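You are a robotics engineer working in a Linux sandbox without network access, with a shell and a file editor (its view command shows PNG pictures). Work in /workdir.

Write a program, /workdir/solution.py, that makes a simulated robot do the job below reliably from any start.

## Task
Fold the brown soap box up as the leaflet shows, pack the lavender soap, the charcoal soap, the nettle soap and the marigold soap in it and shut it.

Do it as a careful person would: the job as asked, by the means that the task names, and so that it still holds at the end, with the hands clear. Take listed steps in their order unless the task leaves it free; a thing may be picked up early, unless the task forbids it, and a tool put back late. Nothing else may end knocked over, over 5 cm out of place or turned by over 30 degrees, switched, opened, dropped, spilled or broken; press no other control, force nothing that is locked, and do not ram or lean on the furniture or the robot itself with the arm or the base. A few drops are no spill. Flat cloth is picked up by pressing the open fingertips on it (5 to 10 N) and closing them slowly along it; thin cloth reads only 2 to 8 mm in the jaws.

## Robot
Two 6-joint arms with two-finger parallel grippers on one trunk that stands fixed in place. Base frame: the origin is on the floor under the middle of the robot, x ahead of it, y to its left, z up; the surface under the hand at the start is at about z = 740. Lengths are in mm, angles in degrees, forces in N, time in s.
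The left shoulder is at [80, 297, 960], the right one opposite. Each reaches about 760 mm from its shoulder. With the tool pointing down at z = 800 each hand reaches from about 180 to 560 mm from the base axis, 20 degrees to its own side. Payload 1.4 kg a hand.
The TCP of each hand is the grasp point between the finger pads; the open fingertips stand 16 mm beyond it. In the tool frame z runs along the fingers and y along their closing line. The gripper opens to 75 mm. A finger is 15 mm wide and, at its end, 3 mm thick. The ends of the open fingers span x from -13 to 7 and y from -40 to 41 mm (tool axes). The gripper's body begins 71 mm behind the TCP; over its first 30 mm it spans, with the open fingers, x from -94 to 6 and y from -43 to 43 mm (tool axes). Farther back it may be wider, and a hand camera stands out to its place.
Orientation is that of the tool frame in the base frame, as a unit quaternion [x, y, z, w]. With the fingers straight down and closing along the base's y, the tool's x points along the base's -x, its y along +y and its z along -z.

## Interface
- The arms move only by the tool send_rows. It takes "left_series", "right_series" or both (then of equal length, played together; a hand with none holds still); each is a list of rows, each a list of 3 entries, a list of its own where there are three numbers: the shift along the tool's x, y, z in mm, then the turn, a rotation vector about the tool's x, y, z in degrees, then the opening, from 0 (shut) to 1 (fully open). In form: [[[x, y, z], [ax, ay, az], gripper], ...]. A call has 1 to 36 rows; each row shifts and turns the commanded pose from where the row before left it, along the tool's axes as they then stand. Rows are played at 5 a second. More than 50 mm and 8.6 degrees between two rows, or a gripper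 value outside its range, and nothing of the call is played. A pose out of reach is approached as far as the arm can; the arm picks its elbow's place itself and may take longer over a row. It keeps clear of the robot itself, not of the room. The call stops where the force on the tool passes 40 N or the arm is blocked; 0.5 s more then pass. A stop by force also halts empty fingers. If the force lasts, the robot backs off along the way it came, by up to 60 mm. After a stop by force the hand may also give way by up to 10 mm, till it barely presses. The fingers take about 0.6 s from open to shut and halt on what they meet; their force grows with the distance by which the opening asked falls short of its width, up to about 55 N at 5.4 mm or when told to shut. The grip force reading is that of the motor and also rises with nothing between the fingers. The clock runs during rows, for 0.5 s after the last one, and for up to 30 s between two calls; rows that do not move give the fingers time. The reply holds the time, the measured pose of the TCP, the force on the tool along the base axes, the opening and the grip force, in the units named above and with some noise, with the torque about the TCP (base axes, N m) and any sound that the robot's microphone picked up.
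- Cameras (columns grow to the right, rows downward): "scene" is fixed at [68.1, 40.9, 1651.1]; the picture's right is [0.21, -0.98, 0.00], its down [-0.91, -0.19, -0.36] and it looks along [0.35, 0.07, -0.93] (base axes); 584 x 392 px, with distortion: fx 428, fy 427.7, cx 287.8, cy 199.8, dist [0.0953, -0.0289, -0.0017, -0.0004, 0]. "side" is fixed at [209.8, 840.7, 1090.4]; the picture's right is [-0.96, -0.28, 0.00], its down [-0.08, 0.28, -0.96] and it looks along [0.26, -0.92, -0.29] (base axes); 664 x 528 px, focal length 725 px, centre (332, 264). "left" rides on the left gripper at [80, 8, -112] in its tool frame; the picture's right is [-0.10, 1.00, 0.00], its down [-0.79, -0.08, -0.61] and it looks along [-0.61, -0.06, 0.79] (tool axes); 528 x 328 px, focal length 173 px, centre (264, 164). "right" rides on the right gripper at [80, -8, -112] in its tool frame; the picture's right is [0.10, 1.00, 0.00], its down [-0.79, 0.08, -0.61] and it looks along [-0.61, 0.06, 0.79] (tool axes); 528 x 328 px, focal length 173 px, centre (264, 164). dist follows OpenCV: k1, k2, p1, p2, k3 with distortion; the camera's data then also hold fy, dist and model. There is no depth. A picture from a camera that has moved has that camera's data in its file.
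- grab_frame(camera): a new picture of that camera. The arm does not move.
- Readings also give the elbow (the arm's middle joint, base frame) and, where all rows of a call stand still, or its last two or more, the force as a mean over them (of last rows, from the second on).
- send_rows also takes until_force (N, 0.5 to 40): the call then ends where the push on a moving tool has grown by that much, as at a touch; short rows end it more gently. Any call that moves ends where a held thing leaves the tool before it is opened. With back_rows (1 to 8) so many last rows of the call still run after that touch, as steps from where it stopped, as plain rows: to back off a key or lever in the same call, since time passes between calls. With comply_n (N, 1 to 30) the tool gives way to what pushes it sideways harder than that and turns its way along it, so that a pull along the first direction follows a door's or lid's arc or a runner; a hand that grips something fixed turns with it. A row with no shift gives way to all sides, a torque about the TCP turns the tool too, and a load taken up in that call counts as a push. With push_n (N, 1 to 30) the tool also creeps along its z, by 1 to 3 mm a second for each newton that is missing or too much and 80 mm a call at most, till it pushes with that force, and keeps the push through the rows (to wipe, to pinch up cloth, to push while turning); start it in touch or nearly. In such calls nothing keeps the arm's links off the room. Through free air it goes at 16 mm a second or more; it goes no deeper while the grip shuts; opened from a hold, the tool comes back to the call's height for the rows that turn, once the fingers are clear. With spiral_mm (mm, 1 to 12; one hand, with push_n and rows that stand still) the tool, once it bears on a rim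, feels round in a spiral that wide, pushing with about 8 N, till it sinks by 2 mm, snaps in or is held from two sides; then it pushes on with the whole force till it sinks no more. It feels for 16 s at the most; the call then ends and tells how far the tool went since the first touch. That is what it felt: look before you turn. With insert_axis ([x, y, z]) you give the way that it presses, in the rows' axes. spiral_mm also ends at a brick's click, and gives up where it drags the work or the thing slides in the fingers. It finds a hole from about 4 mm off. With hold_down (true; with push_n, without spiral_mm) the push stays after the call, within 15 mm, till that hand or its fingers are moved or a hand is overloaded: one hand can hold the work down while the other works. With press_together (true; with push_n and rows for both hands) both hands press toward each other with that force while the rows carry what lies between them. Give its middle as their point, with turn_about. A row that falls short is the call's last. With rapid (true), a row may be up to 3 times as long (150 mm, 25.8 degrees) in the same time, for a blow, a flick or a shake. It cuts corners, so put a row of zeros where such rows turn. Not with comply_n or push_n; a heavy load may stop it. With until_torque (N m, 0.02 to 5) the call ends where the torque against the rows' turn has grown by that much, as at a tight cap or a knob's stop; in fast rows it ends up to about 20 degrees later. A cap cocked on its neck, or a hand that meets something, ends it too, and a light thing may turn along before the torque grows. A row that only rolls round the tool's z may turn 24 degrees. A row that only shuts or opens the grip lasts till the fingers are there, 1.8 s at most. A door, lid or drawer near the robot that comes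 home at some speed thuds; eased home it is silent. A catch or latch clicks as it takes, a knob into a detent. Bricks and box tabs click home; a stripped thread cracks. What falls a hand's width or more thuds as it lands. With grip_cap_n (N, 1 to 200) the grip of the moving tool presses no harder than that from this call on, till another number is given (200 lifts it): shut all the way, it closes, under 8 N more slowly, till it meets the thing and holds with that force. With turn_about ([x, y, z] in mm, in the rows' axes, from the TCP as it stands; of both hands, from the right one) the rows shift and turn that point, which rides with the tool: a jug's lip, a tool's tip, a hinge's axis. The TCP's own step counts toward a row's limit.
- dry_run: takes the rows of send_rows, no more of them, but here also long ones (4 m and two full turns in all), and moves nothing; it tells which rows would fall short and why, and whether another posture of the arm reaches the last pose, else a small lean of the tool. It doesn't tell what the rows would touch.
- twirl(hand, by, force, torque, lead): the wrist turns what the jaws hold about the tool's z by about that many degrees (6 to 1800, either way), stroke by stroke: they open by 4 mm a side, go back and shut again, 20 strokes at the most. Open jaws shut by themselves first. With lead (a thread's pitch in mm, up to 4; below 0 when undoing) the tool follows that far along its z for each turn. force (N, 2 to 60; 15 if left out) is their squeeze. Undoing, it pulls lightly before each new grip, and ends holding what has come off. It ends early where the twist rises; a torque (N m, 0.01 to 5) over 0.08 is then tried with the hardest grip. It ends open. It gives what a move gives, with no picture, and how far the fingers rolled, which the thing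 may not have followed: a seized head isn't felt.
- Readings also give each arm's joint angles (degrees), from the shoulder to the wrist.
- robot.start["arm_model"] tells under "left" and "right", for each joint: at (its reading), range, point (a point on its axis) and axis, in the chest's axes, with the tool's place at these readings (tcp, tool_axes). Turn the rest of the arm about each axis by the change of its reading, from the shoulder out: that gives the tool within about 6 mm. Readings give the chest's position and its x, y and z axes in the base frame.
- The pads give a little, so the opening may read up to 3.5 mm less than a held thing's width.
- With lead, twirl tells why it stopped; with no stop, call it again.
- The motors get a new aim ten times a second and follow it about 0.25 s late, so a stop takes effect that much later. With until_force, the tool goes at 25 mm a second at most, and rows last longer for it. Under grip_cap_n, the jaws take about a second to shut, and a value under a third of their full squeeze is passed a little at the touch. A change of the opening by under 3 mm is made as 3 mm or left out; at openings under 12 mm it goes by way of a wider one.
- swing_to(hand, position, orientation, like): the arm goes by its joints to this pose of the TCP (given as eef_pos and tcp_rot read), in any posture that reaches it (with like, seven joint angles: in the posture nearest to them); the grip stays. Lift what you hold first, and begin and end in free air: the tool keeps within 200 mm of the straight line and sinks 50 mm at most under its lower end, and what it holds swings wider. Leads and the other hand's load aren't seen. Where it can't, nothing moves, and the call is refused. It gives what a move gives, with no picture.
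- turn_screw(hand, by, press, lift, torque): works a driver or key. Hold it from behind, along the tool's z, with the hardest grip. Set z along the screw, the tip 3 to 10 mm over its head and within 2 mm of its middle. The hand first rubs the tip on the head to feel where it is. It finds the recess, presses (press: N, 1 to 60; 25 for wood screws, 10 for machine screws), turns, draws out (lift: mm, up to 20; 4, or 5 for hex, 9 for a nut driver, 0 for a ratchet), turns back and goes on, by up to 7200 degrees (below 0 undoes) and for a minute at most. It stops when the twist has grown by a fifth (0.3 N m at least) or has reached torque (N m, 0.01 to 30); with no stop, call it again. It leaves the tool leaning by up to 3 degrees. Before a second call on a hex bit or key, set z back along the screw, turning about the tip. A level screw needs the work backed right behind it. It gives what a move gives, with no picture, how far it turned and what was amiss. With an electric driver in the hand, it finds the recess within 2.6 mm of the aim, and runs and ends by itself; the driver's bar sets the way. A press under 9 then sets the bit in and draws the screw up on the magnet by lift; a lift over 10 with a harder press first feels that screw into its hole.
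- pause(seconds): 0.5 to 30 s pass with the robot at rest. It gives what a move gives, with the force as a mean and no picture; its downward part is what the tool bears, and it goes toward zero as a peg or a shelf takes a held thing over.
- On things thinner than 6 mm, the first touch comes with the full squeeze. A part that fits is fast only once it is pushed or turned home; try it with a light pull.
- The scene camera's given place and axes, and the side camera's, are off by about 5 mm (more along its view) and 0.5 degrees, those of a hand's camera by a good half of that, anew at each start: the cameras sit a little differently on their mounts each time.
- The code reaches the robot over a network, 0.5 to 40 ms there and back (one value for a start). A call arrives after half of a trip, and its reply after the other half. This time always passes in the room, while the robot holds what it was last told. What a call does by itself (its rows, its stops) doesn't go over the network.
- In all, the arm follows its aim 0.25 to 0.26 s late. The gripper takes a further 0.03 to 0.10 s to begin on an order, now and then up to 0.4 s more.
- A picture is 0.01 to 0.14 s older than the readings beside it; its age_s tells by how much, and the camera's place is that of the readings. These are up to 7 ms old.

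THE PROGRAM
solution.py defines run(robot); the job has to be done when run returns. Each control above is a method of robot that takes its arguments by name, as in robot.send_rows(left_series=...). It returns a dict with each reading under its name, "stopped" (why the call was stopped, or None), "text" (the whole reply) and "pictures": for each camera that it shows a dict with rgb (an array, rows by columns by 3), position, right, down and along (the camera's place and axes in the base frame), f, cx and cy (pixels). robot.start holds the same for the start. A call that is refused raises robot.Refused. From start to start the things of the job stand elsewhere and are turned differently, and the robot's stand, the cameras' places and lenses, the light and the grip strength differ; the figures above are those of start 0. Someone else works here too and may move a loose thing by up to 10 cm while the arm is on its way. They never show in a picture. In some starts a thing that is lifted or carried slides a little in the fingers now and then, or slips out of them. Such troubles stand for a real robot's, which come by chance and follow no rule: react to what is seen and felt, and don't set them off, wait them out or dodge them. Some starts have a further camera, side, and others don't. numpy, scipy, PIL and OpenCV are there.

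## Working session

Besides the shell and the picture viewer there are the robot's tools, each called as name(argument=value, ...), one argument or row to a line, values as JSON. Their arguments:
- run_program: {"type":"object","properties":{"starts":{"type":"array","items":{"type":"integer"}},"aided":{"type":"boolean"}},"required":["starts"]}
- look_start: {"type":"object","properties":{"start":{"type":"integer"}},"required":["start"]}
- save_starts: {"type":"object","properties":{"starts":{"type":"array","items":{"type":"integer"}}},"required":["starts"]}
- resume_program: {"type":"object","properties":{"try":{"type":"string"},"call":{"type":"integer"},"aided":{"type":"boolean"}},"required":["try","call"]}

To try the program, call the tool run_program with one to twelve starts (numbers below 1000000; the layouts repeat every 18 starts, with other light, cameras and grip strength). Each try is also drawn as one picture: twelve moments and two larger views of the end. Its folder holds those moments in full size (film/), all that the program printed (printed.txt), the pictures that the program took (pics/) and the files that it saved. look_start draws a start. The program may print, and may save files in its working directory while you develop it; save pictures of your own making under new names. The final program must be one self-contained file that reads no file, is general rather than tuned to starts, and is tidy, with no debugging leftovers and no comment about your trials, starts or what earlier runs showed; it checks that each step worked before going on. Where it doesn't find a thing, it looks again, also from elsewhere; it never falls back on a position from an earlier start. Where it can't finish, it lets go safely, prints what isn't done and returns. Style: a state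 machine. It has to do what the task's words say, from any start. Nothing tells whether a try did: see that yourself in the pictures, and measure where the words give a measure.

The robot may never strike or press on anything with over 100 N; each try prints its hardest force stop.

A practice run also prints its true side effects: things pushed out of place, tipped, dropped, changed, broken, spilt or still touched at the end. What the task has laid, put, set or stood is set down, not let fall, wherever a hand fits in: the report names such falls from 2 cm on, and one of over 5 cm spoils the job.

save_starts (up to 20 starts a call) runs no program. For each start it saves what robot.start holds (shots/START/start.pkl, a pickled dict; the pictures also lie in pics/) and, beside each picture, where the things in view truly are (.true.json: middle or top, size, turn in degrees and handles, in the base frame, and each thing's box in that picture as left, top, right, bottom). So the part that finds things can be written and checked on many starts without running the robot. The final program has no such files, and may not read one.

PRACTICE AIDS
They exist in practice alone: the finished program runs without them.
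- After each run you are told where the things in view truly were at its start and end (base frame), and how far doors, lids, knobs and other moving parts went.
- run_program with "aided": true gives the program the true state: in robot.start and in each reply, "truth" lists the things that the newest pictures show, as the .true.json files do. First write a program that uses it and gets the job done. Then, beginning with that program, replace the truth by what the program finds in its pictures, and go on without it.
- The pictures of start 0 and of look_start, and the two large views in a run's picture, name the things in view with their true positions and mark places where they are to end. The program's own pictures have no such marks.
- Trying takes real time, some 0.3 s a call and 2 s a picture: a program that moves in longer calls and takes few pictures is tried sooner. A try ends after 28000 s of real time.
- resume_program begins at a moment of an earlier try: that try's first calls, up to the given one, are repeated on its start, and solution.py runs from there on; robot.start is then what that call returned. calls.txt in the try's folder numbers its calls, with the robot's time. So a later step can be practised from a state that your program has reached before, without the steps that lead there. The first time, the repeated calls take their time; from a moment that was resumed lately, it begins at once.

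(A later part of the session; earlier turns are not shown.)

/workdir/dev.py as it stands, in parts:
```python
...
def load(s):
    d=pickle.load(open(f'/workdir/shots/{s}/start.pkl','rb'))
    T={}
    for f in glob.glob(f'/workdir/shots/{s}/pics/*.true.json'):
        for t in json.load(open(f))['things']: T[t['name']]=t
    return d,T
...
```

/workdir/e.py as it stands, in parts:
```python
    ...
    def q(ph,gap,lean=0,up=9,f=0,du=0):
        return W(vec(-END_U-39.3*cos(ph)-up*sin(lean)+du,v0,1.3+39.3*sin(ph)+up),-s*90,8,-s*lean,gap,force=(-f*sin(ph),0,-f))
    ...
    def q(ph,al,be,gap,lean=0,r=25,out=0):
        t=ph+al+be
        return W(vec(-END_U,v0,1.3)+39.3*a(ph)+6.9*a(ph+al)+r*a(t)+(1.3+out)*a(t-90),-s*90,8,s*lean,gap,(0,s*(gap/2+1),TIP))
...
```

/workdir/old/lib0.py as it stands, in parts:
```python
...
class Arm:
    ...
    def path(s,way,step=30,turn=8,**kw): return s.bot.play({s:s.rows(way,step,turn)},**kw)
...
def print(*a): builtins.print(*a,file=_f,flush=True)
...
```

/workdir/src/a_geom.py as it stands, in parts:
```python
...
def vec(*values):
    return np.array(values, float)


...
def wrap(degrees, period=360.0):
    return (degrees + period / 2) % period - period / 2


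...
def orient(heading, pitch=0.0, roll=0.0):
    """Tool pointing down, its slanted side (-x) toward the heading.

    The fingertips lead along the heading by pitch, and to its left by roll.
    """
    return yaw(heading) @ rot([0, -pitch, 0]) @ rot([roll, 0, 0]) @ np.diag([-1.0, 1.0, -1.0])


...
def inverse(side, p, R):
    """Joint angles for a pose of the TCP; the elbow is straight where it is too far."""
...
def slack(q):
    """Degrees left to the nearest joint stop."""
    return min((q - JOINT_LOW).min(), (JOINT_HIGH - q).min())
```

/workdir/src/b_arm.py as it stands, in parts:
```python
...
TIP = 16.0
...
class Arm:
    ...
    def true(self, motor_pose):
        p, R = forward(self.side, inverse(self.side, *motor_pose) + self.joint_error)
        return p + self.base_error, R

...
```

```bash
cd /workdir; cat src/i_shut.py src/y_dev.py; cat e.py mk.sh last.sh lab.py; grep -n "def pack" -A70 old/x4_068.py
```

```text
# ---------------------------------------------------------------- shutting the lid

def from_side(side, slant):
    """The tool's rotation, on the flat blank, that pinches a panel of the lid from beside it."""
    return rot([0, 90, 0]) @ orient(-90 * side, slant)


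def scoop(rig, arm, rise, radius, v, behind=5, slant=60):
    """The open fingers astride the lid's side edge, the lid standing at rise degrees."""
    return rig.on_box((END_U + radius * cos(rise) - behind, arm.side * v, radius * sin(rise)), -90 * arm.side, slant,
                      gap=OPENING)


def lid_polar(box):
    """The angle at which the middle of the lid's side edge stands over the back crease."""
    turn, shift = box.frames()["lid"]
    u, _, z = box.local(turn @ vec(182, 0, 0) + shift)
    return bearing(u - END_U, z)


def fold_flap(rig):
    """One hand holds the front wall; the other stands the lid up and turns the tuck flap over."""
    arm = rig.nearer(rig.box.y)
    s, holder, R = arm.side, rig.other(arm), from_side(arm.side, 60)
    rig.unsure = {"back": (10, 95), "lid": (-10, 70), "flap": (-10, 110)}

    def on_wall(z, gap=None, force=0):
        return rig.on_box((3.4 - END_U, -60 * s, z), 90 * s, 20, 0, gap, force=(0, 0, -force))

    def aim(back, lid, flap, gap=None, out=0):
        return rig.on_panel("flap", {"back": back, "lid": lid, "flap": flap},
                            vec(FLAP_U + 11, 42 * s, CARD / 2) - out * R[:, 2], R, gap)

    rig.swing({holder: [on_wall(80, 30)]})
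    rig.move(holder, on_wall(24))
    rig.settle(holder)
    rig.pinch(holder)
    rig.move(holder, on_wall(24, 0, 10))
    rise = lid_polar(rig.box) + 4
    rig.swing({arm: [scoop(rig, arm, rise, 110, 170).shifted(50 * UP, OPENING)]})
    rig.move(arm, *[scoop(rig, arm, *way) for way in ((rise, 110, 160), (rise, 110, 98), (65, 115, 98, 15),
                                                     (88, 135, 90, 32), (88, 185, 70, 32), (88, 188, 42, 32))])
    rig.settle(arm)
    rig.move(arm, aim(80, 8, 0, 8).trimmed(arm.aim.trim), step=8)
    rig.pinch(arm)
    for way in ((65, 10, 35), (50, 10, 75), (38, 8, 110), (32, 8, 124)):
        rig.move(arm, aim(*way))
    rig.move(arm, aim(36, 7, 90), aim(40, 6, 62))
    rig.grip(24, arm)
    rig.move(arm, aim(40, 6, 62, 24, 110))
    rig.move(holder, on_wall(24))
    rig.grip(30, holder)
    rig.box.folds.update({"back": 40, "lid": 4, "flap": 60})
    rig.lift(arm, holder)


def fold_wings(rig):
    """Both hands pinch the wings, bend the lid's crease by them, and turn them in one after the other."""
    rig.unsure = {"back": (10, 95), "lid": (-10, 80), "flap": (20, 100), "left wing": (-10, 110),
                  "right wing": (-10, 110)}

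    def aim(arm, back, lid, left, right, gap=None, out=0, down=0):
        name, R = arm.name + " wing", from_side(arm.side, 68)
        return rig.on_panel(name, {"back": back, "lid": lid, name: left if arm is rig.left else right},
                            vec(182, 94 * arm.side, CARD / 2) - out * R[:, 2], R, gap, (0, 0, -down))

    def both(*ways, **more):
        rig.together(lambda arm: [aim(arm, *way, **more) for way in ways])

    rise = lid_polar(rig.box) + 4
    rig.swing({arm: [scoop(rig, arm, rise, 108, 170).shifted(40 * UP, OPENING)] for arm in rig.arms})
    rig.together(lambda arm: [scoop(rig, arm, *way) for way in ((rise, 108, 160), (rise, 108, 98), (65, 108, 98, 15),
                                                               (88, 108, 94, 32, 68))])
    rig.settle(*rig.arms)
    rig.together(lambda arm: [aim(arm, 80, 8, 0, 0, 8).trimmed(arm.aim.trim)], 8)
    rig.pinch(*rig.arms)
    both((70, 22, 0, 0), down=3)
    both((55, 38, 0, 0), down=4.5)
    both((48, 45, 0, 0), down=2.5)
    both((58, 32, 20, 20), (58, 32, 45, 45), (58, 32, 65, 65))
    both((58, 32, 95, 50), (58, 32, 125, 40))
    both((58, 32, 70, 60), (58, 32, 55, 95), (58, 32, 50, 125))
    both((58, 32, 62, 62), (45, 25, 62, 62))
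    rig.grip(20, *rig.arms)
    both((45, 25, 62, 62), out=60)
    rig.box.folds.update({"back": 42, "lid": 22, "left wing": 60, "right wing": 60})
    rig.park()


def lower_lid(rig):
    """Two fingertips squeeze the wings in and carry the lid down by them, to between the side walls."""
    folds = dict(rig.box.folds)
    back, lid = folds["back"], folds["lid"]
    rig.unsure = {"back": (20, 95), "lid": (0, 95), "flap": (0, 100), "left wing": (20, 110), "right wing": (20, 110)}

    def aim(arm, back, lid, wing=None, squeeze=0, off=0, lead=0):
        s, name = arm.side, arm.name + " wing"
        place = rig.on_panel(name, {"back": back, "lid": lid, name: wing or folds[name]}, vec(203, 108 * s, -3 - off),
                             np.eye(3)).place
        force = -lead * sin(back + lid), -s * squeeze, lead * cos(back + lid)
        return rig.on_box(rig.box.local(place), 0, 20, -28 * s, 0, force=force)

    rig.swing({arm: [aim(arm, back, lid, off=15).shifted(vec(0, 30 * arm.side, 20), 0)] for arm in rig.arms})
    rig.together(lambda arm: [aim(arm, back, lid, off=6)], 15)
    rig.settle(*rig.arms)
    ways = [(back + 2, lid + 1, 75, 2), (back + 4, lid + 2, 90, 4), (55, 30, 98, 5), (68, 40, 98, 5, 0, 0.5),
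            (81, 50, 98, 5, 0, 0.7), (90, 58, 98, 5, 0, 1), (90, 66, 96, 5, 0, 1)]
    rig.trace({arm: [aim(arm, *way) for way in ways] for arm in rig.arms}, 3)
    rig.together(lambda arm: [aim(arm, 90, 66, 96), aim(arm, 90, 66, 90, off=12), aim(arm, 90, 66, 90, off=25)], 15)
    rig.box.folds.update({"back": 87, "lid": 71, "left wing": 87, "right wing": 87})
    rig.lift(*rig.arms)


def lid_slope(box):
    return 180 - box.folds["back"] - box.folds["lid"]


def tuck_flap(rig):
    """One fingertip pushes the flap in past the front wall while the other holds the lid, then presses it down."""
    arm = rig.nearer(rig.box.y)
    s, holder, slope = arm.side, rig.other(arm), lid_slope(rig.box)
    rig.unsure = {"back": (70, 95), "lid": (50, 100), "flap": (-20, 110)}

    def on_lid(slope, force=0, up=0):
        return rig.on_box((END_U + 2 - 42 * cos(slope), -28 * s, 44.5 + 42 * sin(slope) + up), 0, 8, 25 * s, 0,
                          force=(-0.3 * min(force, 8), 0, -force))

    def aim(u, z, push=0, down=0):
        return rig.on_box((u, 20 * s, z), -90 * s, 24, 25 * s, 0, force=(push, 0, -down))

    rig.swing({holder: [on_lid(slope, up=50)]})
    rig.move(holder, on_lid(slope, up=7))
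    rig.swing({arm: [aim(-100, 100)]})
    rig.move(arm, aim(-96, 53), step=15)
    rig.settle(arm, holder)
    rig.move(arm, aim(-78, 53, 1.5), step=8)
    rig.move(holder, on_lid(slope, 8), step=8)
    rig.trace({arm: [aim(-66, 53, 2.5), aim(-55, 53, 3), aim(-53, 53, 3)]}, 2.5)
    for slope, force, z in ((15, 9, 45), (12, 10, 38), (9, 11, 35), (7, 13, 35), (7, 15, 35)):
        rig.play({holder: holder.rows([on_lid(slope, force)]), arm: arm.rows([aim(-54, z, 3, 1.5)], 8)})
        if rig.fingertip(holder)[2] < 54:
            break
    rig.move(holder, on_lid(8, 8))
    rig.move(arm, aim(-58, 38), aim(-68, 53), aim(-90, 70), step=15)
    rig.box.folds.update({"back": 89, "lid": 90, "flap": 89})
    rig.lift(arm, holder)


def press_lid(rig):
    """Presses the lid's front down level with the walls."""
    arm = rig.nearer(rig.box.y)
    rig.unsure = {"lid": (60, 100)}

    def aim(z, force=0):
        return rig.on_box((-45, 0, z), -45 * arm.side, 10, 0, 0, force=(0, 0, -force))

    rig.swing({arm: [aim(110)]})
    rig.move(arm, aim(70))
    rig.settle(arm)
    for force in (0, 2, 4, 6, 9):
        rig.move(arm, aim(44, force), step=8)
        if rig.fingertip(arm)[2] < 45:
            break
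    rig.lift(arm)

# ---- dev hooks
import pickle, builtins, copy
np.set_printoptions(suppress=True, linewidth=200, precision=1)
_f = open('out.txt', 'w')
def note(*a):
    builtins.print(*[round(float(x), 2) if isinstance(x, (float, np.floating)) else x for x in a], file=_f, flush=True)
STRICT = True
class Abort(Exception): pass
class Spy:
    def __init__(s, robot):
        s.robot = robot; s.start = robot.start; s.Refused = robot.Refused; s.n = 0; s.T = {}; s.seen = []; s.log = []; s.truth(robot.start)
    def truth(s, r):
        if r.get('truth') is not None and r.get('pictures'):
            s.seen = []
            for t in r['truth']:
                k = t['name'].replace('brown soap box', '').strip() or 'box'; s.T[k] = t; s.seen.append(k)
    def __getattr__(s, name):
        def call(**kw):
            r = getattr(s.robot, name)(**kw); s.n += 1; s.truth(r)
            if name == 'grab_frame':
                s.log.append(dict(n=s.n, cam=kw['camera'], pic=r['pictures'][kw['camera']], T=dict(s.T), seen=list(s.seen)))
            elif name != 'dry_run':
                extra = [l for l in r['text'].split('\n') if not l.startswith(('t:', 'left_', 'right_', 'chest', 'left joints allow', 'right joints allow', 'stops so far'))]
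                if extra or r['stopped']: note('   !', s.n, r['stopped'], extra)
                if STRICT and (r['stopped'] or 'out of reach' in r['text']): raise Abort()
            return r
        return call
SAVED = {}; TOLD = {}
def keep(rig, tag):
    spy = rig.robot; d = {k: v for k, v in rig.__dict__.items() if k not in ('robot', 'reply')}
    SAVED[tag] = pickle.dumps(dict(n=spy.n, T=spy.T, d=dump(d)))
    pickle.dump(SAVED, open('keep.pkl', 'wb')); note('== keep', tag, 'call', spy.n, 't', rig.reply.get('t'))
def dump(x):
    if isinstance(x, (Arm, Box, Aim)): return ('@', type(x).__name__, {k: dump(v) for k, v in x.__dict__.items()})
    if isinstance(x, dict): return {k: dump(v) for k, v in x.items()}
    if isinstance(x, list): return [dump(v) for v in x]
    return x
def undump(x):
    if isinstance(x, tuple) and len(x) == 3 and isinstance(x[0], str) and x[0] == '@':
        o = object.__new__(globals()[x[1]]); o.__dict__.update(undump(x[2])); return o
    if isinstance(x, dict): return {k: undump(v) for k, v in x.items()}
    if isinstance(x, list): return [undump(v) for v in x]
    return x
def begin(robot, resume=None):
    spy = Spy(robot)
    if not resume: return Rig(spy)
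    SAVED.update(pickle.load(open('/workdir/runs/%s/keep.pkl' % resume[0], 'rb')))
    k = pickle.loads(SAVED[resume[1]]); rig = object.__new__(Rig); rig.__dict__.update(undump(k['d']))
    rig.left, rig.right = rig.arms; rig.robot = spy; rig.reply = robot.start; spy.n = k['n']; spy.T = k['T']
    if 'folds' not in rig.box.__dict__: rig.box.folds = dict.fromkeys(PANELS, 0.0)
    for a in rig.arms:
        if 'aim' not in a.__dict__: a.aim = Aim(*a.true(a.sent), point=(0, 0, 0))
        if 'trim' not in a.aim.__dict__: a.aim.trim = np.zeros(6)
    return rig
def finish(rig):
    for e in rig.robot.log:
        if e['cam'] in ('left', 'right'): e['place'] = getattr(rig, e['cam']).camera(e['pic'])
    pickle.dump(rig.robot.log, open('log.pkl', 'wb'))
def say(rig, arm, tag=''):
    a = arm.aim; R1 = arm.pose[1]; b = rig.box; Q = yaw(-b.heading)
    note(arm.name[0], rig.robot.n, 'aim', b.local(a.place), Q @ a.force if a.force.any() else '', 'tip', b.local(arm.point(a.point)), 'rot', Q @ unrot(R1 @ a.R.T), 'F', Q @ arm.force, 'w', arm.width, 'sl %.0f' % slack(inverse(arm.side, *arm.sent)), tag)
def angles(rig, *cams):
    seen = set(); T = rig.robot.T
    for c in cams: rig.picture(c); seen |= set(rig.robot.seen)
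    short = lambda k: ''.join(w[0] for w in k.split()).upper()
    b = T['box']
    now = {short(k): '%.0f' % T[k]['now'] for k in sorted(seen) if 'now' in T[k]}
    if 'box' in seen: now['box'] = '%d,%d,%d/%d/%d' % (*b['centre'], b['yaw'] + 90, b['tilt'])
    out = ' '.join('%s=%s' % (k, v) for k, v in now.items() if v != TOLD.get(k, '0') and (v != '-0' or k in TOLD)); TOLD.update(now)
    return '[' + out + ']'

def tpose(rig):
    b = rig.robot.T['box']; return vec(b['centre'][0], b['centre'][1], b['yaw'] + 90)
def sync(rig, *cams):
    b = rig.box
    if not hasattr(rig, 'off'): rig.off = vec(b.x, b.y, b.heading) - tpose(rig); note('off', rig.off)
    s = angles(rig, *cams); b.x, b.y, b.heading = tpose(rig) + rig.off
    return s
def ang(rig, k): return rig.robot.T[k]['now']

TNAME = {'front': 'front wall', 'top': 'wall top', 'inner': 'inner wall', 'back': 'back wall', 'lid': 'lid', 'flap': 'lid flap', 'left wing': 'left lid wing', 'right wing': 'right lid wing'}
def tbox(T, off=(0, 0, 0)):
    b = T['box']; box = Box(*(vec(b['centre'][0], b['centre'][1], b['yaw'] + 90) + off))
    for k in PANELS:
        t = T.get(TNAME.get(k, k))
        if t and 'now' in t: box.folds[k] = t['now']
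    return box
def overlay(view, box, scale=2, colour=(0, 255, 0)):
    im = cv2.resize(np.ascontiguousarray(view.picture['rgb'][..., ::-1]), None, fx=scale, fy=scale, interpolation=cv2.INTER_CUBIC)
    return wire(im, view, box, scale, colour)
def wire(im, view, box, scale, colour):
    F = box.frames()
    for k, (_, o, _, _) in PANELS.items():
        R, t = F[k]; P = np.c_[o, np.full(len(o), CARD / 2)] @ R.T + t
        if (view.local(P)[:, 2] > 10).all():
            cv2.polylines(im, [np.int32(((view.project(P) + .5) * scale - .5) * 16)], True, colour, 1, cv2.LINE_AA, 4)
    return im

def trial(robot, resume, body):
    rig = begin(robot, resume)
    try: body(rig, *rig.arms)
    except Abort: note('ABORT', angles(rig, 'side', 'scene') if 'side' in robot.start['pictures'] else '')
    finally: finish(rig)

def hold(rig,arm,u,v,f,lean=35,fv=0,fu=0):
    h=lambda z,f=0:rig.on_box([u,v,z],0,5,-arm.side*lean,0,force=(fu*(f>0),fv*(f>0),-f))
    rig.swing({arm:[h(70)]});rig.move(arm,h(3),h(3,f),step=15)
def unhold(rig,arm):
    a=arm.aim;rig.move(arm,a.shifted((0,0,0)),a.shifted((0,0,10)),a.shifted((0,0,80)),step=20)
def side(rig,A,H):
    s=A.side;W=rig.on_box
    hold(rig,H,-10,-s*15,25,fv=s*6)
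    def p(th,d=0,N=0,T=0,z=0):
        a=vec(0,s*cos(th),sin(th));n=vec(0,-s*sin(th),cos(th))
        return W(vec(-15,s*SIDE_V,z)+(WALL+d)*a,0,0,-s*5,75,(0,s*37.5,TIP),-N*a+T*n)
    rig.swing({A:[p(0,10,z=70)]})
    rig.move(A,p(0,10,z=15),p(0,8,T=-3),step=12);say(rig,A,'down')
    rig.move(A,p(0,0,15,-3),step=14);say(rig,A,'push')
    rig.move(A,p(2,0,16,2),p(18,0,15,8),p(34,0,12,10),step=10);say(rig,A,angles(rig,A.name))
    rig.move(A,p(30),p(20,20),step=15);note('rest',sync(rig,A.name));assert ang(rig,A.name+' side')>6
    def c(th,f=0,r=27):
        a=vec(0,s*cos(th),sin(th));n=vec(0,-s*sin(th),cos(th))
        return W(vec(0,s*SIDE_V,1.3)+r*a-4*n,0,0,-s*np.interp(th,(20,60,100),(40,25,5)),0,force=f*n)
    lo=lambda v,z,f=(0,0,0):W([0,s*v,z],0,0,-s*40,0,force=f)
    def polar():
        _,v,z=rig.box.local(A.point(vec(0,0,TIP)));return bearing(s*v-SIDE_V,z-1.3),np.hypot(s*v-SIDE_V,z-1.3)
    rig.move(A,lo(145,25),lo(140,1,(0,0,-2)),lo(124,1,(0,-s*3,-1)),step=12);say(rig,A,'under')
    F=7;ph,r=polar()
    for i in range(10):
        t=ph+8;a=vec(0,s*cos(t),sin(t));n=vec(0,-s*sin(t),cos(t))
        rig.move(A,W(vec(0,s*SIDE_V,1.3)+(min(r,38)-2)*a,0,0,-s*40,0,force=F*n-0.3*F*a),step=14)
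        p0=ph;ph,r=polar();note('  F',F,'ph',ph,'r',r)
        if ph>50 or r>44: break
< truncated lines 301-371 >
...6),g(0,16))
    b.x,b.y,b.heading=x,y,h
    rig.move(A,g(0,16),step=15,turn=4);rig.settle(A)
    rig.move(A,g(0,16,6),g(24,16,8),g(24,16,8),g(24,75,8),step=20);note('shift',sync(rig,A.name))

def land(rig,A,aim):
    rig.move(A,aim.shifted(12*UP),step=20);rig.settle(A,within=2)
    for f in (4,7,10,13):
        rig.move(A,aim.shifted(0*UP,None,-f*UP),step=8)
        if A.point(aim.point)[2]<aim.place[2]+1.2:break
    say(rig,A,'down');return f
def park(rig,*arms):
    rig.swing({a:[a.aim.shifted(UP*max(0,TABLE+130-a.aim.place[2])),rig.aside(a)] for a in arms or rig.arms})
def lid_up(rig,A,H):
    W=rig.on_box;s=A.side
    def g(gap,z=20,tilt=0,f=0):
        return W(vec(-END_U,0,0)+rot([0,-tilt,0])@vec(3.4,-s*35,z),s*90,0,-s*tilt,gap,force=(0,0,-f))
    rig.swing({H:[g(40,80)]});rig.move(H,g(40),step=20);rig.settle(H,within=2);rig.move(H,g(0),g(0));say(rig,H,angles(rig,H.name))
    rig.move(H,g(0,20,10,2),turn=4);say(rig,H,angles(rig,H.name,'side'))
    def c(th,v,T=0,r=112,under=6,roll=42):
        a=vec(cos(th),0,sin(th));n=vec(-sin(th),0,cos(th))
        return W(vec(END_U,s*v,0)+r*a-under*n,0,5,-s*roll,0,force=T*n)
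    rig.swing({A:[c(7,150).shifted(60*UP,0)]})
    rig.move(A,c(7,150),step=15);rig.settle(A,within=2);rig.move(A,c(7,90),step=15);say(rig,A,angles(rig,A.name))
    rig.move(A,c(28,90,1),step=15);say(rig,A,angles(rig,A.name))
    rig.move(H,g(0,20,0,4),turn=4);say(rig,H,angles(rig,H.name))
    for th in (45,60,75,90,105):
        rig.move(A,c(th,92,2.5),step=15);say(rig,A,angles(rig,A.name))
    rig.picture('side')
    rig.move(A,c(75,92),c(50,92),c(35,95),c(35,150),step=20);note('rest',sync(rig,A.name,'side'))
    rig.move(H,g(0),g(40),g(40),g(40,90),step=20)
def pack(rig,A,name,u,v):
    s=A.side;b=rig.box
    rig.picture('scene');t=rig.robot.T[name+' soap'];x,y=vec(*t['centre'][:2])+rig.off[:2]
    opts=[]
    for h in (t['yaw'],t['yaw']+180):
        for pitch in range(0,46,3):
            R=orient(h,pitch);q=A.joints(vec(x,y,748)-R[:,2]*TIP,R)
            if slack(q)>8 and q[2]>ELBOW_BEND+1: opts.append((pitch+abs(wrap(h+s*20))*0.02,h,pitch));break
    _,h,pitch=min(opts)
    g=lambda z,gap:Aim((x,y,TABLE+z),orient(h,pitch),gap)
    rig.swing({A:[g(90,75)]});rig.settle(A,within=2);rig.move(A,g(11,75),step=20);rig.settle(A,within=2)
    rig.grip({A:0},grip_cap_n=25)
    p=lambda z,gap=None,f=0:rig.on_box([u,v,z+CARD],-s*90,pitch,0,gap,force=(0,0,-f))
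    rig.move(A,g(90,0),step=25);rig.swing({A:[rig.on_box([-10,s*250,110],-s*60,pitch,0),p(85)]});rig.settle(A)
    rig.move(A,p(44),step=15);rig.settle(A);rig.trace({A:[p(24),p(11,None,2)]},3);say(rig,A)
    rig.grip({A:56},grip_cap_n=200);rig.move(A,p(85,56),step=20)
    note(sync(rig,A.name));t=rig.robot.T[name+' soap'];note(name,b.local(vec(*t['centre'])+[*rig.off[:2],0]),wrap(t['yaw']-b.heading-90,180),t['tilt'])
    park(rig,A)

def side_grip(s,al): return rot([0,90,0])@orient(-s*90,al)
def wing_aim(rig,A,bk,ld,w,gap=None,out=0,force=(0,0,0),al=68,along=182):
    s=A.side;R=side_grip(s,al)
    return rig.on_panel(A.name+' wing',{'back':bk,'lid':ld,A.name+' wing':w},vec(along,s*94,1.3)-out*R[:,2],R,gap,force)
def hold_front(rig,H):
    g=lambda gap,z=20,f=0:rig.on_box([-END_U+3.4,H.side*60,z],-H.side*90,20,0,gap,force=(0,0,-f))
    rig.swing({H:[g(36,80)]});rig.move(H,g(36),step=20);rig.settle(H,within=2);rig.grip({H:0});rig.move(H,g(0,20,10))
def let_go(rig,H):
    a=H.aim;rig.move(H,a.shifted(0*UP));rig.grip({H:36});rig.move(H,a.shifted(70*UP),step=20)
def scoop(rig,A,el,r,v,back=5,al=60):
    return rig.on_box(vec(END_U+r*cos(el)-back,A.side*v,r*sin(el)),-A.side*90,al,A.side*0,75)
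def flap(rig,A):
    s=A.side;R=side_grip(s,60)
    def p(bk,ld,f,gap=None,out=0,force=(0,0,0)):
        return rig.on_panel('flap',{'back':bk,'lid':ld,'flap':f},vec(FLAP_U+11,s*42,1.3)-out*R[:,2],R,gap,force)
    el=back(rig)+4;S=lambda *a:scoop(rig,A,*a)
    rig.swing({A:[S(el,110,170).shifted(30*UP,75)]});rig.move(A,S(el,110,160),S(el,110,98),S(65,115,98,15),S(88,135,90,32),S(88,185,70,32),S(88,188,42,32),step=20);rig.settle(A,within=2);say(rig,A,angles(rig,A.name))
    rig.move(A,p(80,8,0,8).trimmed(A.aim.trim),step=8);rig.grip({A:0});say(rig,A,angles(rig,A.name));assert A.width>1
    for w in ((65,10,35),(50,10,75),(38,8,110),(32,8,124)):
        rig.move(A,p(*w),step=20);say(rig,A,angles(rig,A.name))
    rig.move(A,p(36,7,90),p(40,6,62),step=20);rig.grip({A:24});rig.move(A,p(40,6,62,24,90),step=20);note('rest',sync(rig,A.name,'side'))
def wings(rig):
    el=back(rig)+4
    rig.swing({A:[scoop(rig,A,el,108,170).shifted(30*UP,75)] for A in rig.arms})
    rig.play({A:A.rows([scoop(rig,A,*w) for w in ((el,108,160),(el,108,98),(65,108,98,15),(88,108,94,32,68))],20) for A in rig.arms});rig.settle(*rig.arms,within=2)
    rig.play({A:A.rows([wing_aim(rig,A,80,8,0,8).trimmed(A.aim.trim)],8) for A in rig.arms});rig.grip({A:0 for A in rig.arms})
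    for A in rig.arms:say(rig,A,angles(rig,A.name))
    def each(*ways,step=20,f=0):
        rig.play({A:A.rows([wing_aim(rig,A,bk,ld,w[k],force=(0,0,-f)) for bk,ld,*w in ways],step) for k,A in enumerate(rig.arms)})
        for A in rig.arms:say(rig,A,angles(rig,A.name))
    each((70,22,0,0),f=3);each((55,38,0,0),f=4.5);each((48,45,0,0),f=2.5)
    each((58,32,20,20),(58,32,45,45),(58,32,65,65))
    each((58,32,95,50),(58,32,125,40));rig.picture('side');each((58,32,70,60),(58,32,55,95),(58,32,50,125))
    each((58,32,62,62),(45,25,62,62))
    rig.grip({A:20 for A in rig.arms});rig.play({A:A.rows([wing_aim(rig,A,45,25,62,20,60)],20) for A in rig.arms});note('rest',sync(rig,'left','right','side'))
def close(rig):
    def p(A,bk,ld,w,f=0,out=0,push=0):
        s=A.side;a=rig.on_panel(A.name+' wing',{'back':bk,'lid':ld,A.name+' wing':w},vec(203,s*108,-3-out),np.eye(3))
        el=bk+ld
        return Aim(a.place,orient(rig.box.heading,20,-s*28),0,force=yaw(rig.box.heading)@vec(-push*sin(el),-s*f,push*cos(el)))
    bk,ld=back(rig),ang(rig,'lid');w0={A:ang(rig,A.name+' lid wing') for A in rig.arms}
    rig.swing({A:[p(A,bk,ld,w0[A],0,15).shifted(vec(0,A.side*30,20),0)] for A in rig.arms})
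    rig.play({A:A.rows([p(A,bk,ld,w0[A],0,6)],15) for A in rig.arms});rig.settle(*rig.arms,within=2)
    for w in ((bk+2,ld+1,75,2),(bk+4,ld+2,90,4),(55,30,98,5),(68,40,98,5,0,.5),(81,50,98,5,0,.7),(90,60,98,5,0,1),(90,70,96,5,0,1)):
        rig.trace({A:[p(A,*w)] for A in rig.arms},3)
        for A in rig.arms:say(rig,A,angles(rig,A.name))
        if w[1] in(30,50,70):rig.picture('side')
    rig.play({A:A.rows([p(A,90,70,96,0,0),p(A,90,70,90,0,12),p(A,90,70,90,0,25).shifted(40*UP)],15) for A in rig.arms});note('rest',sync(rig,'left','right','side'))
def back(rig):
    T=rig.robot.T;l=T['lid'];return float(np.degrees(np.arctan2(l['centre'][2]-741.3,(vec(*l['centre'][:2])-tpose(rig)[:2])@vec(cos(tpose(rig)[2]),sin(tpose(rig)[2]))-END_U)))-bearing(39.3+68.8*cos(l['now']),68.8*sin(l['now']))
def tuck(rig,A,H):
    s=A.side;W=rig.on_box
    def h(el,f,up=0,r=42):
        return W(vec(END_U+2-r*cos(el),-s*28,44.5+r*sin(el)+up),0,8,s*25,0,force=(-0.3*min(f,8),0,-f))
    t=lambda u,z,f=0,down=0,v=20:W([u,s*v,z],-s*90,24,s*25,0,force=(f,0,-down))
    rig.swing({a:[a.aim.shifted(50*UP)] for a in rig.arms})
    rig.swing({H:[h(25,0,50)],A:[t(-100,100)]});note(sync(rig,'left','right'))
    el=180-ang(rig,'lid')-ang(rig,'back wall')
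    rig.move(H,h(el,0,7),step=15);rig.move(A,t(-96,53),step=15);rig.settle(A,H,within=2);say(rig,A,angles(rig,A.name))
    rig.move(A,t(-78,53,1.5),step=8);say(rig,A,angles(rig,A.name,'side'))
    rig.move(H,h(el,8),step=8);say(rig,H,angles(rig,'side'))
    for w in ((-66,53,2.5),(-55,53,3),(-53,53,3)):
        rig.trace({A:[t(*w)]},2.5);say(rig,A,angles(rig,A.name,'side'))
    for e,f,z in ((15,9,45),(12,10,38),(9,11,35),(7,13,35),(7,15,35)):
        rig.play({H:H.rows([h(e,f)]),A:A.rows([t(-54,z,3,1.5)],8)});say(rig,A,angles(rig,A.name,'side'));say(rig,H)
        if rig.box.local(H.point(vec(0,0,TIP)))[2]<54:break
    rig.move(H,h(8,8));rig.move(A,t(-58,38),t(-68,53),t(-90,70),step=15);note(sync(rig,A.name,'side'))
    rig.move(H,h(5,0),h(5,0,80),step=20);park(rig,H)
    p=lambda z,f=0:W([-50,s*10,z],-s*45,10,0,0,force=(0,0,-f))
    rig.move(A,t(-90,100),p(100),p(64),step=20)
    for z,f in((52,3),(44,5),(42,8),(42,12)):
        rig.move(A,p(z,f),step=10);say(rig,A,angles(rig,A.name))
    rig.move(A,p(42),p(100),step=20);note(sync(rig,A.name,'side'));park(rig,A)
    rig.rest(10);note(sync(rig,'scene','side'))
def body(rig,L,R):
    tuck(rig,R,L)
    keep(rig,'shut')
def run(robot): trial(robot,('056_start9','close'),body)
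#!/bin/bash
# mk.sh exp.py : dev build
cat src/[a-x]_*.py src/y_dev.py $1 > solution.py; python3 -m py_compile solution.py
#!/bin/bash
# last.sh [cols scale filter]: print out.txt of the newest run and tile its pictures
D=$(ls -d runs/*/ | sort -V | tail -1); echo $D; cat $D/out.txt 2>/dev/null| sed "s/ sl [0-9]*//; s/\.0\b//g; s/  */ /g" | cut -c1-260; tail -5 $D/printed.txt | cut -c1-300
if [ -n "$1" ]; then F=$(ls $D/pics/*.png | grep -v '/000_' | grep -E "${3:-png}"); echo $F | sed "s#$D/pics/##g"; python3 mont.py v/a.png $1 $2 $F; fi
import pickle,glob,sys
from mont import mont
exec(''.join(open(f).read() for f in sorted(glob.glob('/workdir/src/[a-y]_*.py'))).replace("open('out.txt', 'w')","__import__('sys').stdout"))
def state(run,tag):
    K=pickle.loads(pickle.load(open('/workdir/runs/%s/keep.pkl'%run,'rb'))[tag]);return undump(K['d'])
def log(run):
    L=pickle.load(open('/workdir/runs/%s/log.pkl'%run,'rb'));T={}
    for e in L: T=dict(T,**e['T']);e['T']=T
    return L
28:def pack(rig,A,name,u,v):
29-    s=A.side;b=rig.box
30-    rig.picture('scene');t=rig.robot.T[name+' soap'];x,y=vec(*t['centre'][:2])+rig.off[:2]
31-    opts=[]
32-    for h in (t['yaw'],t['yaw']+180):
33-        for pitch in range(0,46,3):
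34-            R=orient(h,pitch);q=A.joints(vec(x,y,748)-R[:,2]*TIP,R)
35-            if slack(q)>8 and q[2]>ELBOW_BEND+1: opts.append((pitch+abs(wrap(h+s*20))*0.02,h,pitch));break
36-    _,h,pitch=min(opts)
37-    g=lambda z,gap:Aim((x,y,TABLE+z),orient(h,pitch),gap)
38-    rig.swing({A:[g(90,75)]});rig.settle(A,within=2);rig.move(A,g(11,75),step=20);rig.settle(A,within=2)
39-    rig.grip({A:0},grip_cap_n=25)
40-    p=lambda z,gap=None,f=0:rig.on_box([u,v,z+CARD],-s*90,pitch,0,gap,force=(0,0,-f))
41-    rig.move(A,g(90,0),step=25);rig.swing({A:[rig.on_box([-10,s*250,110],-s*60,pitch,0),p(85)]});rig.settle(A)
42-    rig.move(A,p(44),step=15);rig.settle(A);rig.trace({A:[p(24),p(11,None,2)]},3);say(rig,A)
43-    rig.grip({A:56},grip_cap_n=200);rig.move(A,p(85,56),step=20)
44-    note(sync(rig,A.name));t=rig.robot.T[name+' soap'];note(name,b.local(vec(*t['centre'])+[*rig.off[:2],0]),wrap(t['yaw']-b.heading-90,180),t['tilt'])
45-    park(rig,A)
46-
47-def side_grip(s,al): return rot([0,90,0])@orient(-s*90,al)
48-def wing_aim(rig,A,bk,ld,w,gap=None,out=0,force=(0,0,0),al=68,along=182):
49-    s=A.side;R=side_grip(s,al)
50-    return rig.on_panel(A.name+' wing',{'back':bk,'lid':ld,A.name+' wing':w},vec(along,s*94,1.3)-out*R[:,2],R,gap,force)
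51-def hold_front(rig,H):
52-    g=lambda gap,z=20,f=0:rig.on_box([-END_U+3.4,H.side*60,z],-H.side*90,20,0,gap,force=(0,0,-f))
53-    rig.swing({H:[g(36,80)]});rig.move(H,g(36),step=20);rig.settle(H,within=2);rig.grip({H:0});rig.move(H,g(0,20,10))
54-def let_go(rig,H):
55-    a=H.aim;rig.move(H,a.shifted(0*UP));rig.grip({H:36});rig.move(H,a.shifted(70*UP),step=20)
56-def scoop(rig,A,el,r,v,back=5,al=60):
57-    return rig.on_box(vec(END_U+r*cos(el)-back,A.side*v,r*sin(el)),-A.side*90,al,A.side*0,75)
58-def flap(rig,A):
59-    s=A.side;R=side_grip(s,60)
60-    def p(bk,ld,f,gap=None,out=0,force=(0,0,0)):
61-        return rig.on_panel('flap',{'back':bk,'lid':ld,'flap':f},vec(FLAP_U+11,s*42,1.3)-out*R[:,2],R,gap,force)
62-    el=back(rig)+4;S=lambda *a:scoop(rig,A,*a)
63-    rig.swing({A:[S(el,110,170).shifted(30*UP,75)]});rig.move(A,S(el,110,160),S(el,110,98),S(65,115,98,15),S(88,135,90,32),S(88,185,70,32),S(88,188,42,32),step=20);rig.settle(A,within=2);say(rig,A,angles(rig,A.name))
64-    rig.move(A,p(80,8,0,8).trimmed(A.aim.trim),step=8);rig.grip({A:0});say(rig,A,angles(rig,A.name));assert A.width>1
65-    for w in ((65,10,35),(50,10,75),(38,8,110),(32,8,124)):
66-        rig.move(A,p(*w),step=20);say(rig,A,angles(rig,A.name))
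67-    rig.move(A,p(36,7,90),p(40,6,62),step=20);rig.grip({A:24});rig.move(A,p(40,6,62,24,90),step=20);note('rest',sync(rig,A.name,'side'))
68-def wings(rig):
69-    el=back(rig)+4
70-    rig.swing({A:[scoop(rig,A,el,108,170).shifted(30*UP,75)] for A in rig.arms})
71-    rig.play({A:A.rows([scoop(rig,A,*w) for w in ((el,108,160),(el,108,98),(65,108,98,15),(88,108,94,32,68))],20) for A in rig.arms});rig.settle(*rig.arms,within=2)
72-    rig.play({A:A.rows([wing_aim(rig,A,80,8,0,8).trimmed(A.aim.trim)],8) for A in rig.arms});rig.grip({A:0 for A in rig.arms})
73-    for A in rig.arms:say(rig,A,angles(rig,A.name))
74-    def each(*ways,step=20,f=0):
75-        rig.play({A:A.rows([wing_aim(rig,A,bk,ld,w[k],force=(0,0,-f)) for bk,ld,*w in ways],step) for k,A in enumerate(rig.arms)})
76-        for A in rig.arms:say(rig,A,angles(rig,A.name))
77-    each((70,22,0,0),f=3);each((55,38,0,0),f=4.5);each((48,45,0,0),f=2.5)
78-    each((58,32,20,20),(58,32,45,45),(58,32,65,65))
79-    each((58,32,95,50),(58,32,125,40));rig.picture('side');each((58,32,70,60),(58,32,55,95),(58,32,50,125))
80-    each((58,32,62,62),(45,25,62,62))
81-    rig.grip({A:20 for A in rig.arms});rig.play({A:A.rows([wing_aim(rig,A,45,25,62,20,60)],20) for A in rig.arms});note('rest',sync(rig,'left','right','side'))
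82-def close(rig):
83-    def p(A,bk,ld,w,f=0,out=0,push=0):
84-        s=A.side;a=rig.on_panel(A.name+' wing',{'back':bk,'lid':ld,A.name+' wing':w},vec(203,s*108,-3-out),np.eye(3))
85-        el=bk+ld
86-        return Aim(a.place,orient(rig.box.heading,20,-s*28),0,force=yaw(rig.box.heading)@vec(-push*sin(el),-s*f,push*cos(el)))
87-    bk,ld=back(rig),ang(rig,'lid');w0={A:ang(rig,A.name+' lid wing') for A in rig.arms}
88-    rig.swing({A:[p(A,bk,ld,w0[A],0,15).shifted(vec(0,A.side*30,20),0)] for A in rig.arms})
89-    rig.play({A:A.rows([p(A,bk,ld,w0[A],0,6)],15) for A in rig.arms});rig.settle(*rig.arms,within=2)
90-    for w in ((bk+2,ld+1,75,2),(bk+4,ld+2,90,4),(55,30,98,5),(68,40,98,5,0,.5),(81,50,98,5,0,.7),(90,60,98,5,0,1),(90,70,96,5,0,1)):
91-        rig.trace({A:[p(A,*w)] for A in rig.arms},3)
92-        for A in rig.arms:say(rig,A,angles(rig,A.name))
93-        if w[1] in(30,50,70):rig.picture('side')
94-    rig.play({A:A.rows([p(A,90,70,96,0,0),p(A,90,70,90,0,12),p(A,90,70,90,0,25).shifted(40*UP)],15) for A in rig.arms});note('rest',sync(rig,'left','right','side'))
95-def back(rig):
96-    T=rig.robot.T;l=T['lid'];return float(np.degrees(np.arctan2(l['centre'][2]-741.3,(vec(*l['centre'][:2])-tpose(rig)[:2])@vec(cos(tpose(rig)[2]),sin(tpose(rig)[2]))-END_U)))-bearing(39.3+68.8*cos(l['now']),68.8*sin(l['now']))
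97-def tuck(rig,A,H):
98-    s=A.side;W=rig.on_box
```

```bash
cd /workdir; cat mont.py dev.py | head -80; python3 - <<'E'
import json
for f in ['shots/9/pics/000_scene.true.json']:
    d=json.load(open(f))
    for t in d if isinstance(d,list) else d['things']: print(t)
E
python3 mont.py v/a.png 3 1 shots/{5,7,13,1,12,17}/pics/000_scene.png
```

```text
import sys,cv2,numpy as np
def mont(files,out,cols,scale=1.0):
    ims=[cv2.imread(f) if isinstance(f,str) else f for f in files]
    ims=[cv2.resize(i,None,fx=scale,fy=scale,interpolation=cv2.INTER_CUBIC if scale>1 else cv2.INTER_AREA) for i in ims]
    h=max(i.shape[0] for i in ims); w=max(i.shape[1] for i in ims)
    rows=(len(ims)+cols-1)//cols
    M=np.zeros((rows*h,cols*w,3),np.uint8)
    for k,i in enumerate(ims):
        M[(k//cols)*h:(k//cols)*h+i.shape[0],(k%cols)*w:(k%cols)*w+i.shape[1]]=i
    cv2.imwrite(out,M)
if __name__=='__main__':
    mont(sys.argv[4:],sys.argv[1],int(sys.argv[2]),float(sys.argv[3]))
import json,pickle,glob,numpy as np,cv2
def load(s):
    d=pickle.load(open(f'/workdir/shots/{s}/start.pkl','rb'))
    T={}
    for f in glob.glob(f'/workdir/shots/{s}/pics/*.true.json'):
        for t in json.load(open(f))['things']: T[t['name']]=t
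    return d,T
def project(p,X):
    d=np.asarray(X,float)-p['position']
    x=d@p['right'];y=d@p['down'];z=d@p['along']
    x=x/z;y=y/z
    if 'dist' in p:
        k1,k2,p1,p2,k3=p['dist'];r2=x*x+y*y
        g=1+k1*r2+k2*r2*r2+k3*r2**3
        x,y=x*g+2*p1*x*y+p2*(r2+2*x*x),y*g+p1*(r2+2*y*y)+2*p2*x*y
    return np.stack([p['f']*x+p['cx'],p.get('fy',p['f'])*y+p['cy']],-1)
def boxframe(T):
    b=T['brown soap box'];a=np.radians(b['yaw']+90)
    return np.array(b['centre'][:2]),a
def ortho(p,o,a,z,ur,vr,res):
    u=np.arange(ur[0],ur[1],res);v=np.arange(vr[1],vr[0],-res)
    U,V=np.meshgrid(u,v)
    X=np.stack([o[0]+U*np.cos(a)-V*np.sin(a),o[1]+U*np.sin(a)+V*np.cos(a),np.full_like(U,z)],-1)
    q=project(p,X).astype(np.float32)
    return cv2.remap(p['rgb'],q[...,0],q[...,1],cv2.INTER_CUBIC)
def loadpic(f):
    p={k:(np.array(v) if isinstance(v,list) else v) for k,v in json.load(open(f.replace('.png','.json'))).items()}
    p['rgb']=cv2.imread(f)[...,::-1].copy();return p
{'name': 'brown soap box', 'centre': [374.0, 34.0, 741.0], 'size': [183.0, 148.0, 3.0], 'yaw': -86.0, 'tilt': 0, 'foot_top_z': [740.0, 743.0], 'box': [252, 202, 334, 271]}
{'name': 'lavender soap', 'centre': [606.0, 240.0, 752.0], 'size': [68.0, 46.0, 24.0], 'yaw': -57.0, 'tilt': 0, 'foot_top_z': [740.0, 764.0], 'box': [232, 122, 260, 146]}
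{'name': 'brown soap box inside', 'top': [376.0, 34.0, 743.0], 'size': [156.0, 111.0], 'yaw': -86.0}
{'name': 'charcoal soap', 'centre': [328.0, 259.0, 752.0], 'size': [68.0, 46.0, 24.0], 'yaw': 31.0, 'tilt': 0, 'foot_top_z': [740.0, 764.0], 'box': [196, 227, 217, 242]}
{'name': 'nettle soap', 'centre': [359.0, -174.0, 752.0], 'size': [68.0, 46.0, 24.0], 'yaw': 147.0, 'tilt': 0, 'foot_top_z': [740.0, 764.0], 'box': [354, 261, 380, 280]}
{'name': 'marigold soap', 'centre': [561.0, -206.0, 752.0], 'size': [68.0, 46.0, 24.0], 'yaw': 85.0, 'tilt': 0, 'foot_top_z': [740.0, 764.0], 'box': [388, 182, 418, 208]}
{'name': 'brown soap box right front ear', 'centre': [287.0, -84.0, 741.0], 'handles': [[269.0, -81.0, 741.0]], 'moves': 'turns', 'axis': [-0.07, 1.0, 0.0], 'pivot': [311.0, -83.0, 741.0], 'now': 0.0, 'shut_open': [90.0, 0.0], 'box': [320, 270, 337, 292]}
{'name': 'brown soap box right side', 'centre': [382.0, -77.0, 741.0], 'moves': 'turns', 'axis': [-1.0, -0.07, 0.0], 'pivot': [380.0, -57.0, 741.0], 'now': 0.0, 'shut_open': [90.0, 0.0], 'box': [323, 218, 346, 274]}
{'name': 'brown soap box left front ear', 'centre': [271.0, 138.0, 741.0], 'handles': [[254.0, 128.0, 741.0]], 'moves': 'turns', 'axis': [-0.07, 1.0, 0.0], 'pivot': [295.0, 140.0, 741.0], 'now': 0.0, 'shut_open': [90.0, 0.0], 'box': [236, 252, 252, 274]}
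{'name': 'brown soap box front wall', 'centre': [280.0, 27.0, 741.0], 'moves': 'turns', 'axis': [-0.07, 1.0, 0.0], 'pivot': [300.0, 28.0, 741.0], 'now': -0.0, 'shut_open': [90.0, 0.0], 'box': [248, 256, 323, 287]}
{'name': 'brown soap box wall top', 'centre': [258.0, 25.0, 741.0], 'moves': 'turns', 'axis': [-0.07, 1.0, 0.0], 'pivot': [261.0, 26.0, 741.0], 'now': -0.0, 'shut_open': [90.0, 0.0], 'box': [250, 271, 318, 289]}
{'name': 'brown soap box left side', 'centre': [366.0, 145.0, 741.0], 'moves': 'turns', 'axis': [1.0, 0.07, 0.0], 'pivot': [367.0, 125.0, 741.0], 'now': 0.0, 'shut_open': [90.0, 0.0], 'box': [238, 202, 266, 255]}
{'name': 'brown soap box inner wall', 'centre': [235.0, 24.0, 741.0], 'handles': [[224.0, 23.0, 741.0]], 'moves': 'turns', 'axis': [-0.07, 1.0, 0.0], 'pivot': [254.0, 25.0, 741.0], 'now': -0.0, 'shut_open': [90.0, 0.0], 'box': [247, 274, 318, 303]}
{'name': 'brown soap box right back ear', 'centre': [475.0, -70.0, 741.0], 'handles': [[491.0, -65.0, 741.0]], 'moves': 'turns', 'axis': [0.07, -1.0, 0.0], 'pivot': [452.0, -73.0, 741.0], 'now': 0.0, 'shut_open': [90.0, 0.0], 'box': [335, 201, 348, 218]}
{'name': 'brown soap box back wall', 'centre': [467.0, 41.0, 741.0], 'moves': 'turns', 'axis': [0.07, -1.0, 0.0], 'pivot': [448.0, 39.0, 741.0], 'now': -0.0, 'shut_open': [90.0, 0.0], 'box': [266, 188, 337, 217]}
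{'name': 'brown soap box left back ear', 'centre': [459.0, 151.0, 741.0], 'handles': [[475.0, 144.0, 741.0]], 'moves': 'turns', 'axis': [0.07, -1.0, 0.0], 'pivot': [436.0, 150.0, 741.0], 'now': 0.0, 'shut_open': [90.0, 0.0], 'box': [258, 184, 268, 203]}
```

View /workdir/v/a.png

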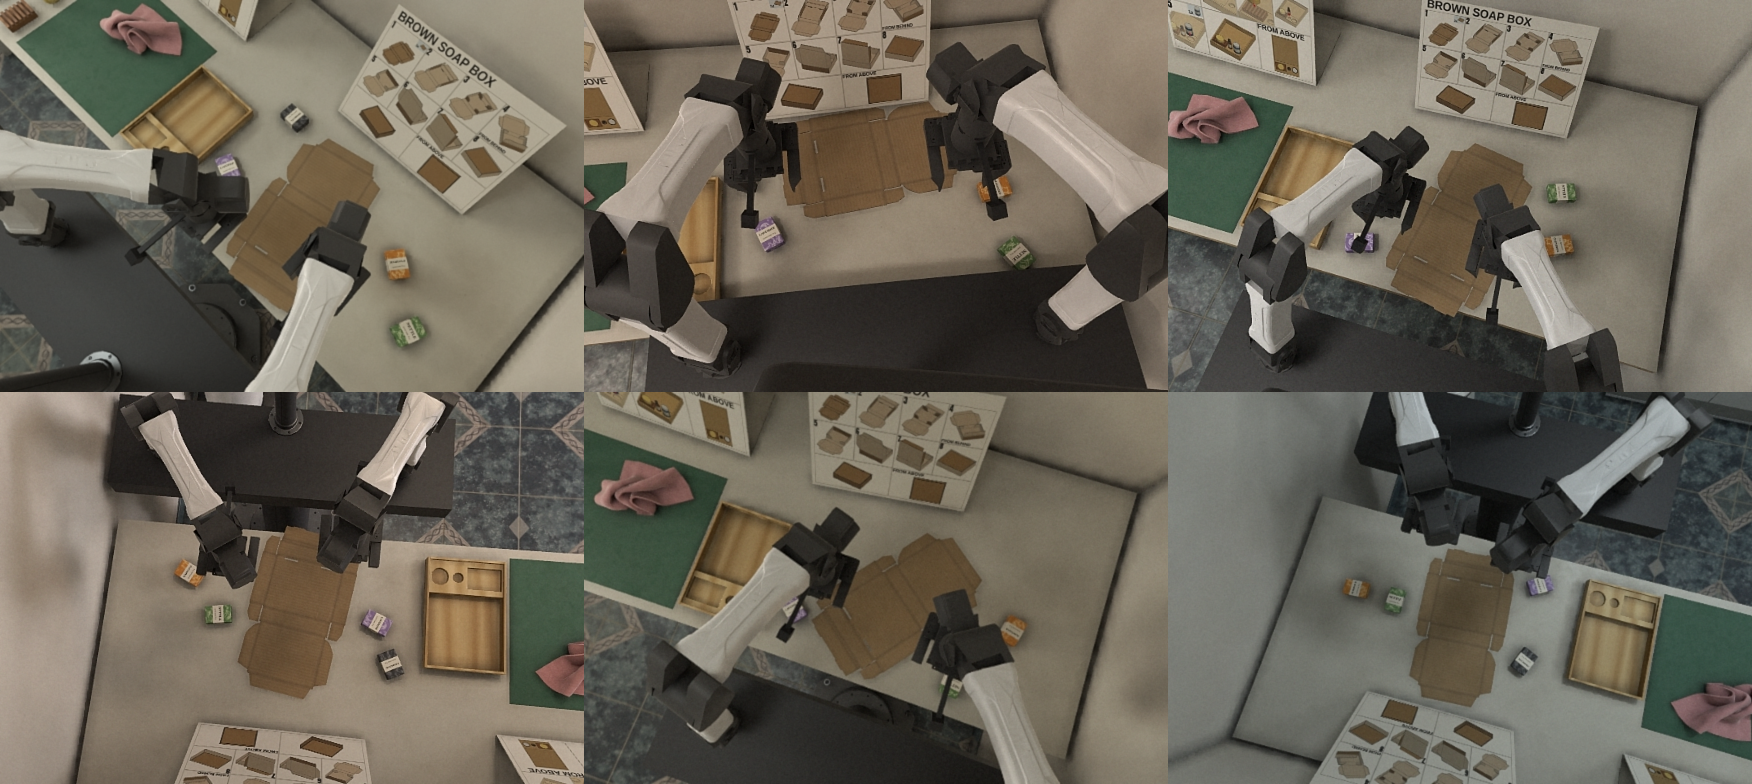

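```bash
cd /workdir; cat > /tmp/r.py <<'E'
import sys; sys.path.insert(0,'/workdir')
from lab import *
import dev
names=set()
for s in range(18):
    d,T=dev.load(s); names|=set(T)
print(sorted(n for n in names if 'soap box' not in n))
for s in range(18):
    d,T=dev.load(s); out=[]
    for n in ('lavender','charcoal','nettle','marigold'):
        t=T.get(n+' soap')
        if not t: out.append(n[0]+' ?'); continue
        x,y=t['centre'][:2]; res=[]
        for turns in ((0,180),(90,270)):
            best=99
            for side in (1,-1):
                for tn in turns:
                    for p in range(0,61,3):
                        R=orient(t['yaw']+tn,p); q=inverse(side,vec(x,y,751)-R[:,2]*TIP,R)
                        if slack(q)>6 and q[2]>40: best=min(best,p);break
            res.append(best)
        out.append('%s(%d,%d,%d) %d/%d'%(n[0],x,y,wrap(t['yaw'],180),*res))
    print(s,' '.join(out))
E
python3 /tmp/r.py; ls shots/*/pics/*side.png | tr '\n' ' '; python3 mont.py v/a.png 3 1 shots/{5,13,17}/pics/000_left.png
```

```text
['charcoal soap', 'gift crate', 'lavender soap', 'marigold soap', 'nettle soap', 'pink face cloth']
0 l(343,277,17) 0/0 c(444,305,-85) 0/0 n(276,-133,46) 0/0 m(426,-130,-64) 0/0
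1 l(448,278,66) 0/0 c(551,319,26) 3/0 n(460,-135,-81) 0/0 m(356,-223,64) 0/0
2 l(290,72,-9) 0/0 c(511,98,-35) 6/0 n(332,-307,0) 0/0 m(507,-338,63) 0/0
3 l(303,152,-29) 0/0 c(425,133,-69) 0/0 n(539,-260,-41) 0/0 m(306,-329,45) 0/0
4 l(281,218,-52) 0/0 c(523,231,-59) 0/0 n(302,-234,-14) 0/0 m(414,-312,-82) 0/0
5 l(446,182,69) 0/0 c(672,162,88) 99/36 n(460,-405,-23) 0/0 m(561,-290,52) 6/6
6 l(304,191,-61) 0/0 c(579,151,34) 18/18 n(301,-306,77) 0/0 m(401,-291,10) 0/0
7 l(309,242,23) 0/0 c(455,288,-12) 0/0 n(211,-300,32) 0/0 m(367,-282,-81) 0/0
8 l(280,205,-60) 0/0 c(502,205,-58) 0/0 n(463,-238,69) 0/0 m(357,-228,-67) 0/0
9 l(606,240,-57) 21/21 c(328,259,31) 0/0 n(359,-174,-33) 0/0 m(561,-206,85) 0/9
10 l(292,223,30) 0/0 c(417,204,-22) 0/0 n(445,-217,-42) 0/0 m(310,-324,60) 0/0
11 l(262,114,-33) 0/0 c(362,155,-5) 0/0 n(229,-262,84) 0/0 m(381,-272,67) 0/0
12 l(346,275,50) 0/0 c(451,239,-1) 0/0 n(301,-172,-5) 0/0 m(476,-278,-13) 0/0
13 l(356,259,-73) 0/0 c(474,243,45) 0/0 n(628,-188,-71) 99/24 m(489,-209,-65) 0/0
14 l(393,221,3) 0/0 c(570,206,60) 0/12 n(306,-292,-63) 0/0 m(553,-248,-21) 6/0
15 l(320,169,-5) 0/0 c(465,249,2) 0/0 n(301,-337,-19) 0/0 m(539,-235,77) 0/3
16 l(293,192,-60) 0/0 c(437,135,19) 0/0 n(385,-369,-28) 0/0 m(402,-275,67) 0/0
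17 l(366,171,-59) 0/0 c(590,177,-24) 18/99 n(520,-225,0) 0/0 m(517,-344,-87) 0/0
shots/0/pics/000_side.png shots/1/pics/000_side.png shots/10/pics/000_side.png shots/11/pics/000_side.png shots/12/pics/000_side.png shots/13/pics/000_side.png shots/14/pics/000_side.png shots/15/pics/000_side.png shots/16/pics/000_side.png shots/17/pics/000_side.png shots/2/pics/000_side.png shots/3/pics/000_side.png shots/4/pics/000_side.png shots/5/pics/000_side.png shots/6/pics/000_side.png shots/7/pics/000_side.png shots/8/pics/000_side.png shots/9/pics/000_side.png 
```

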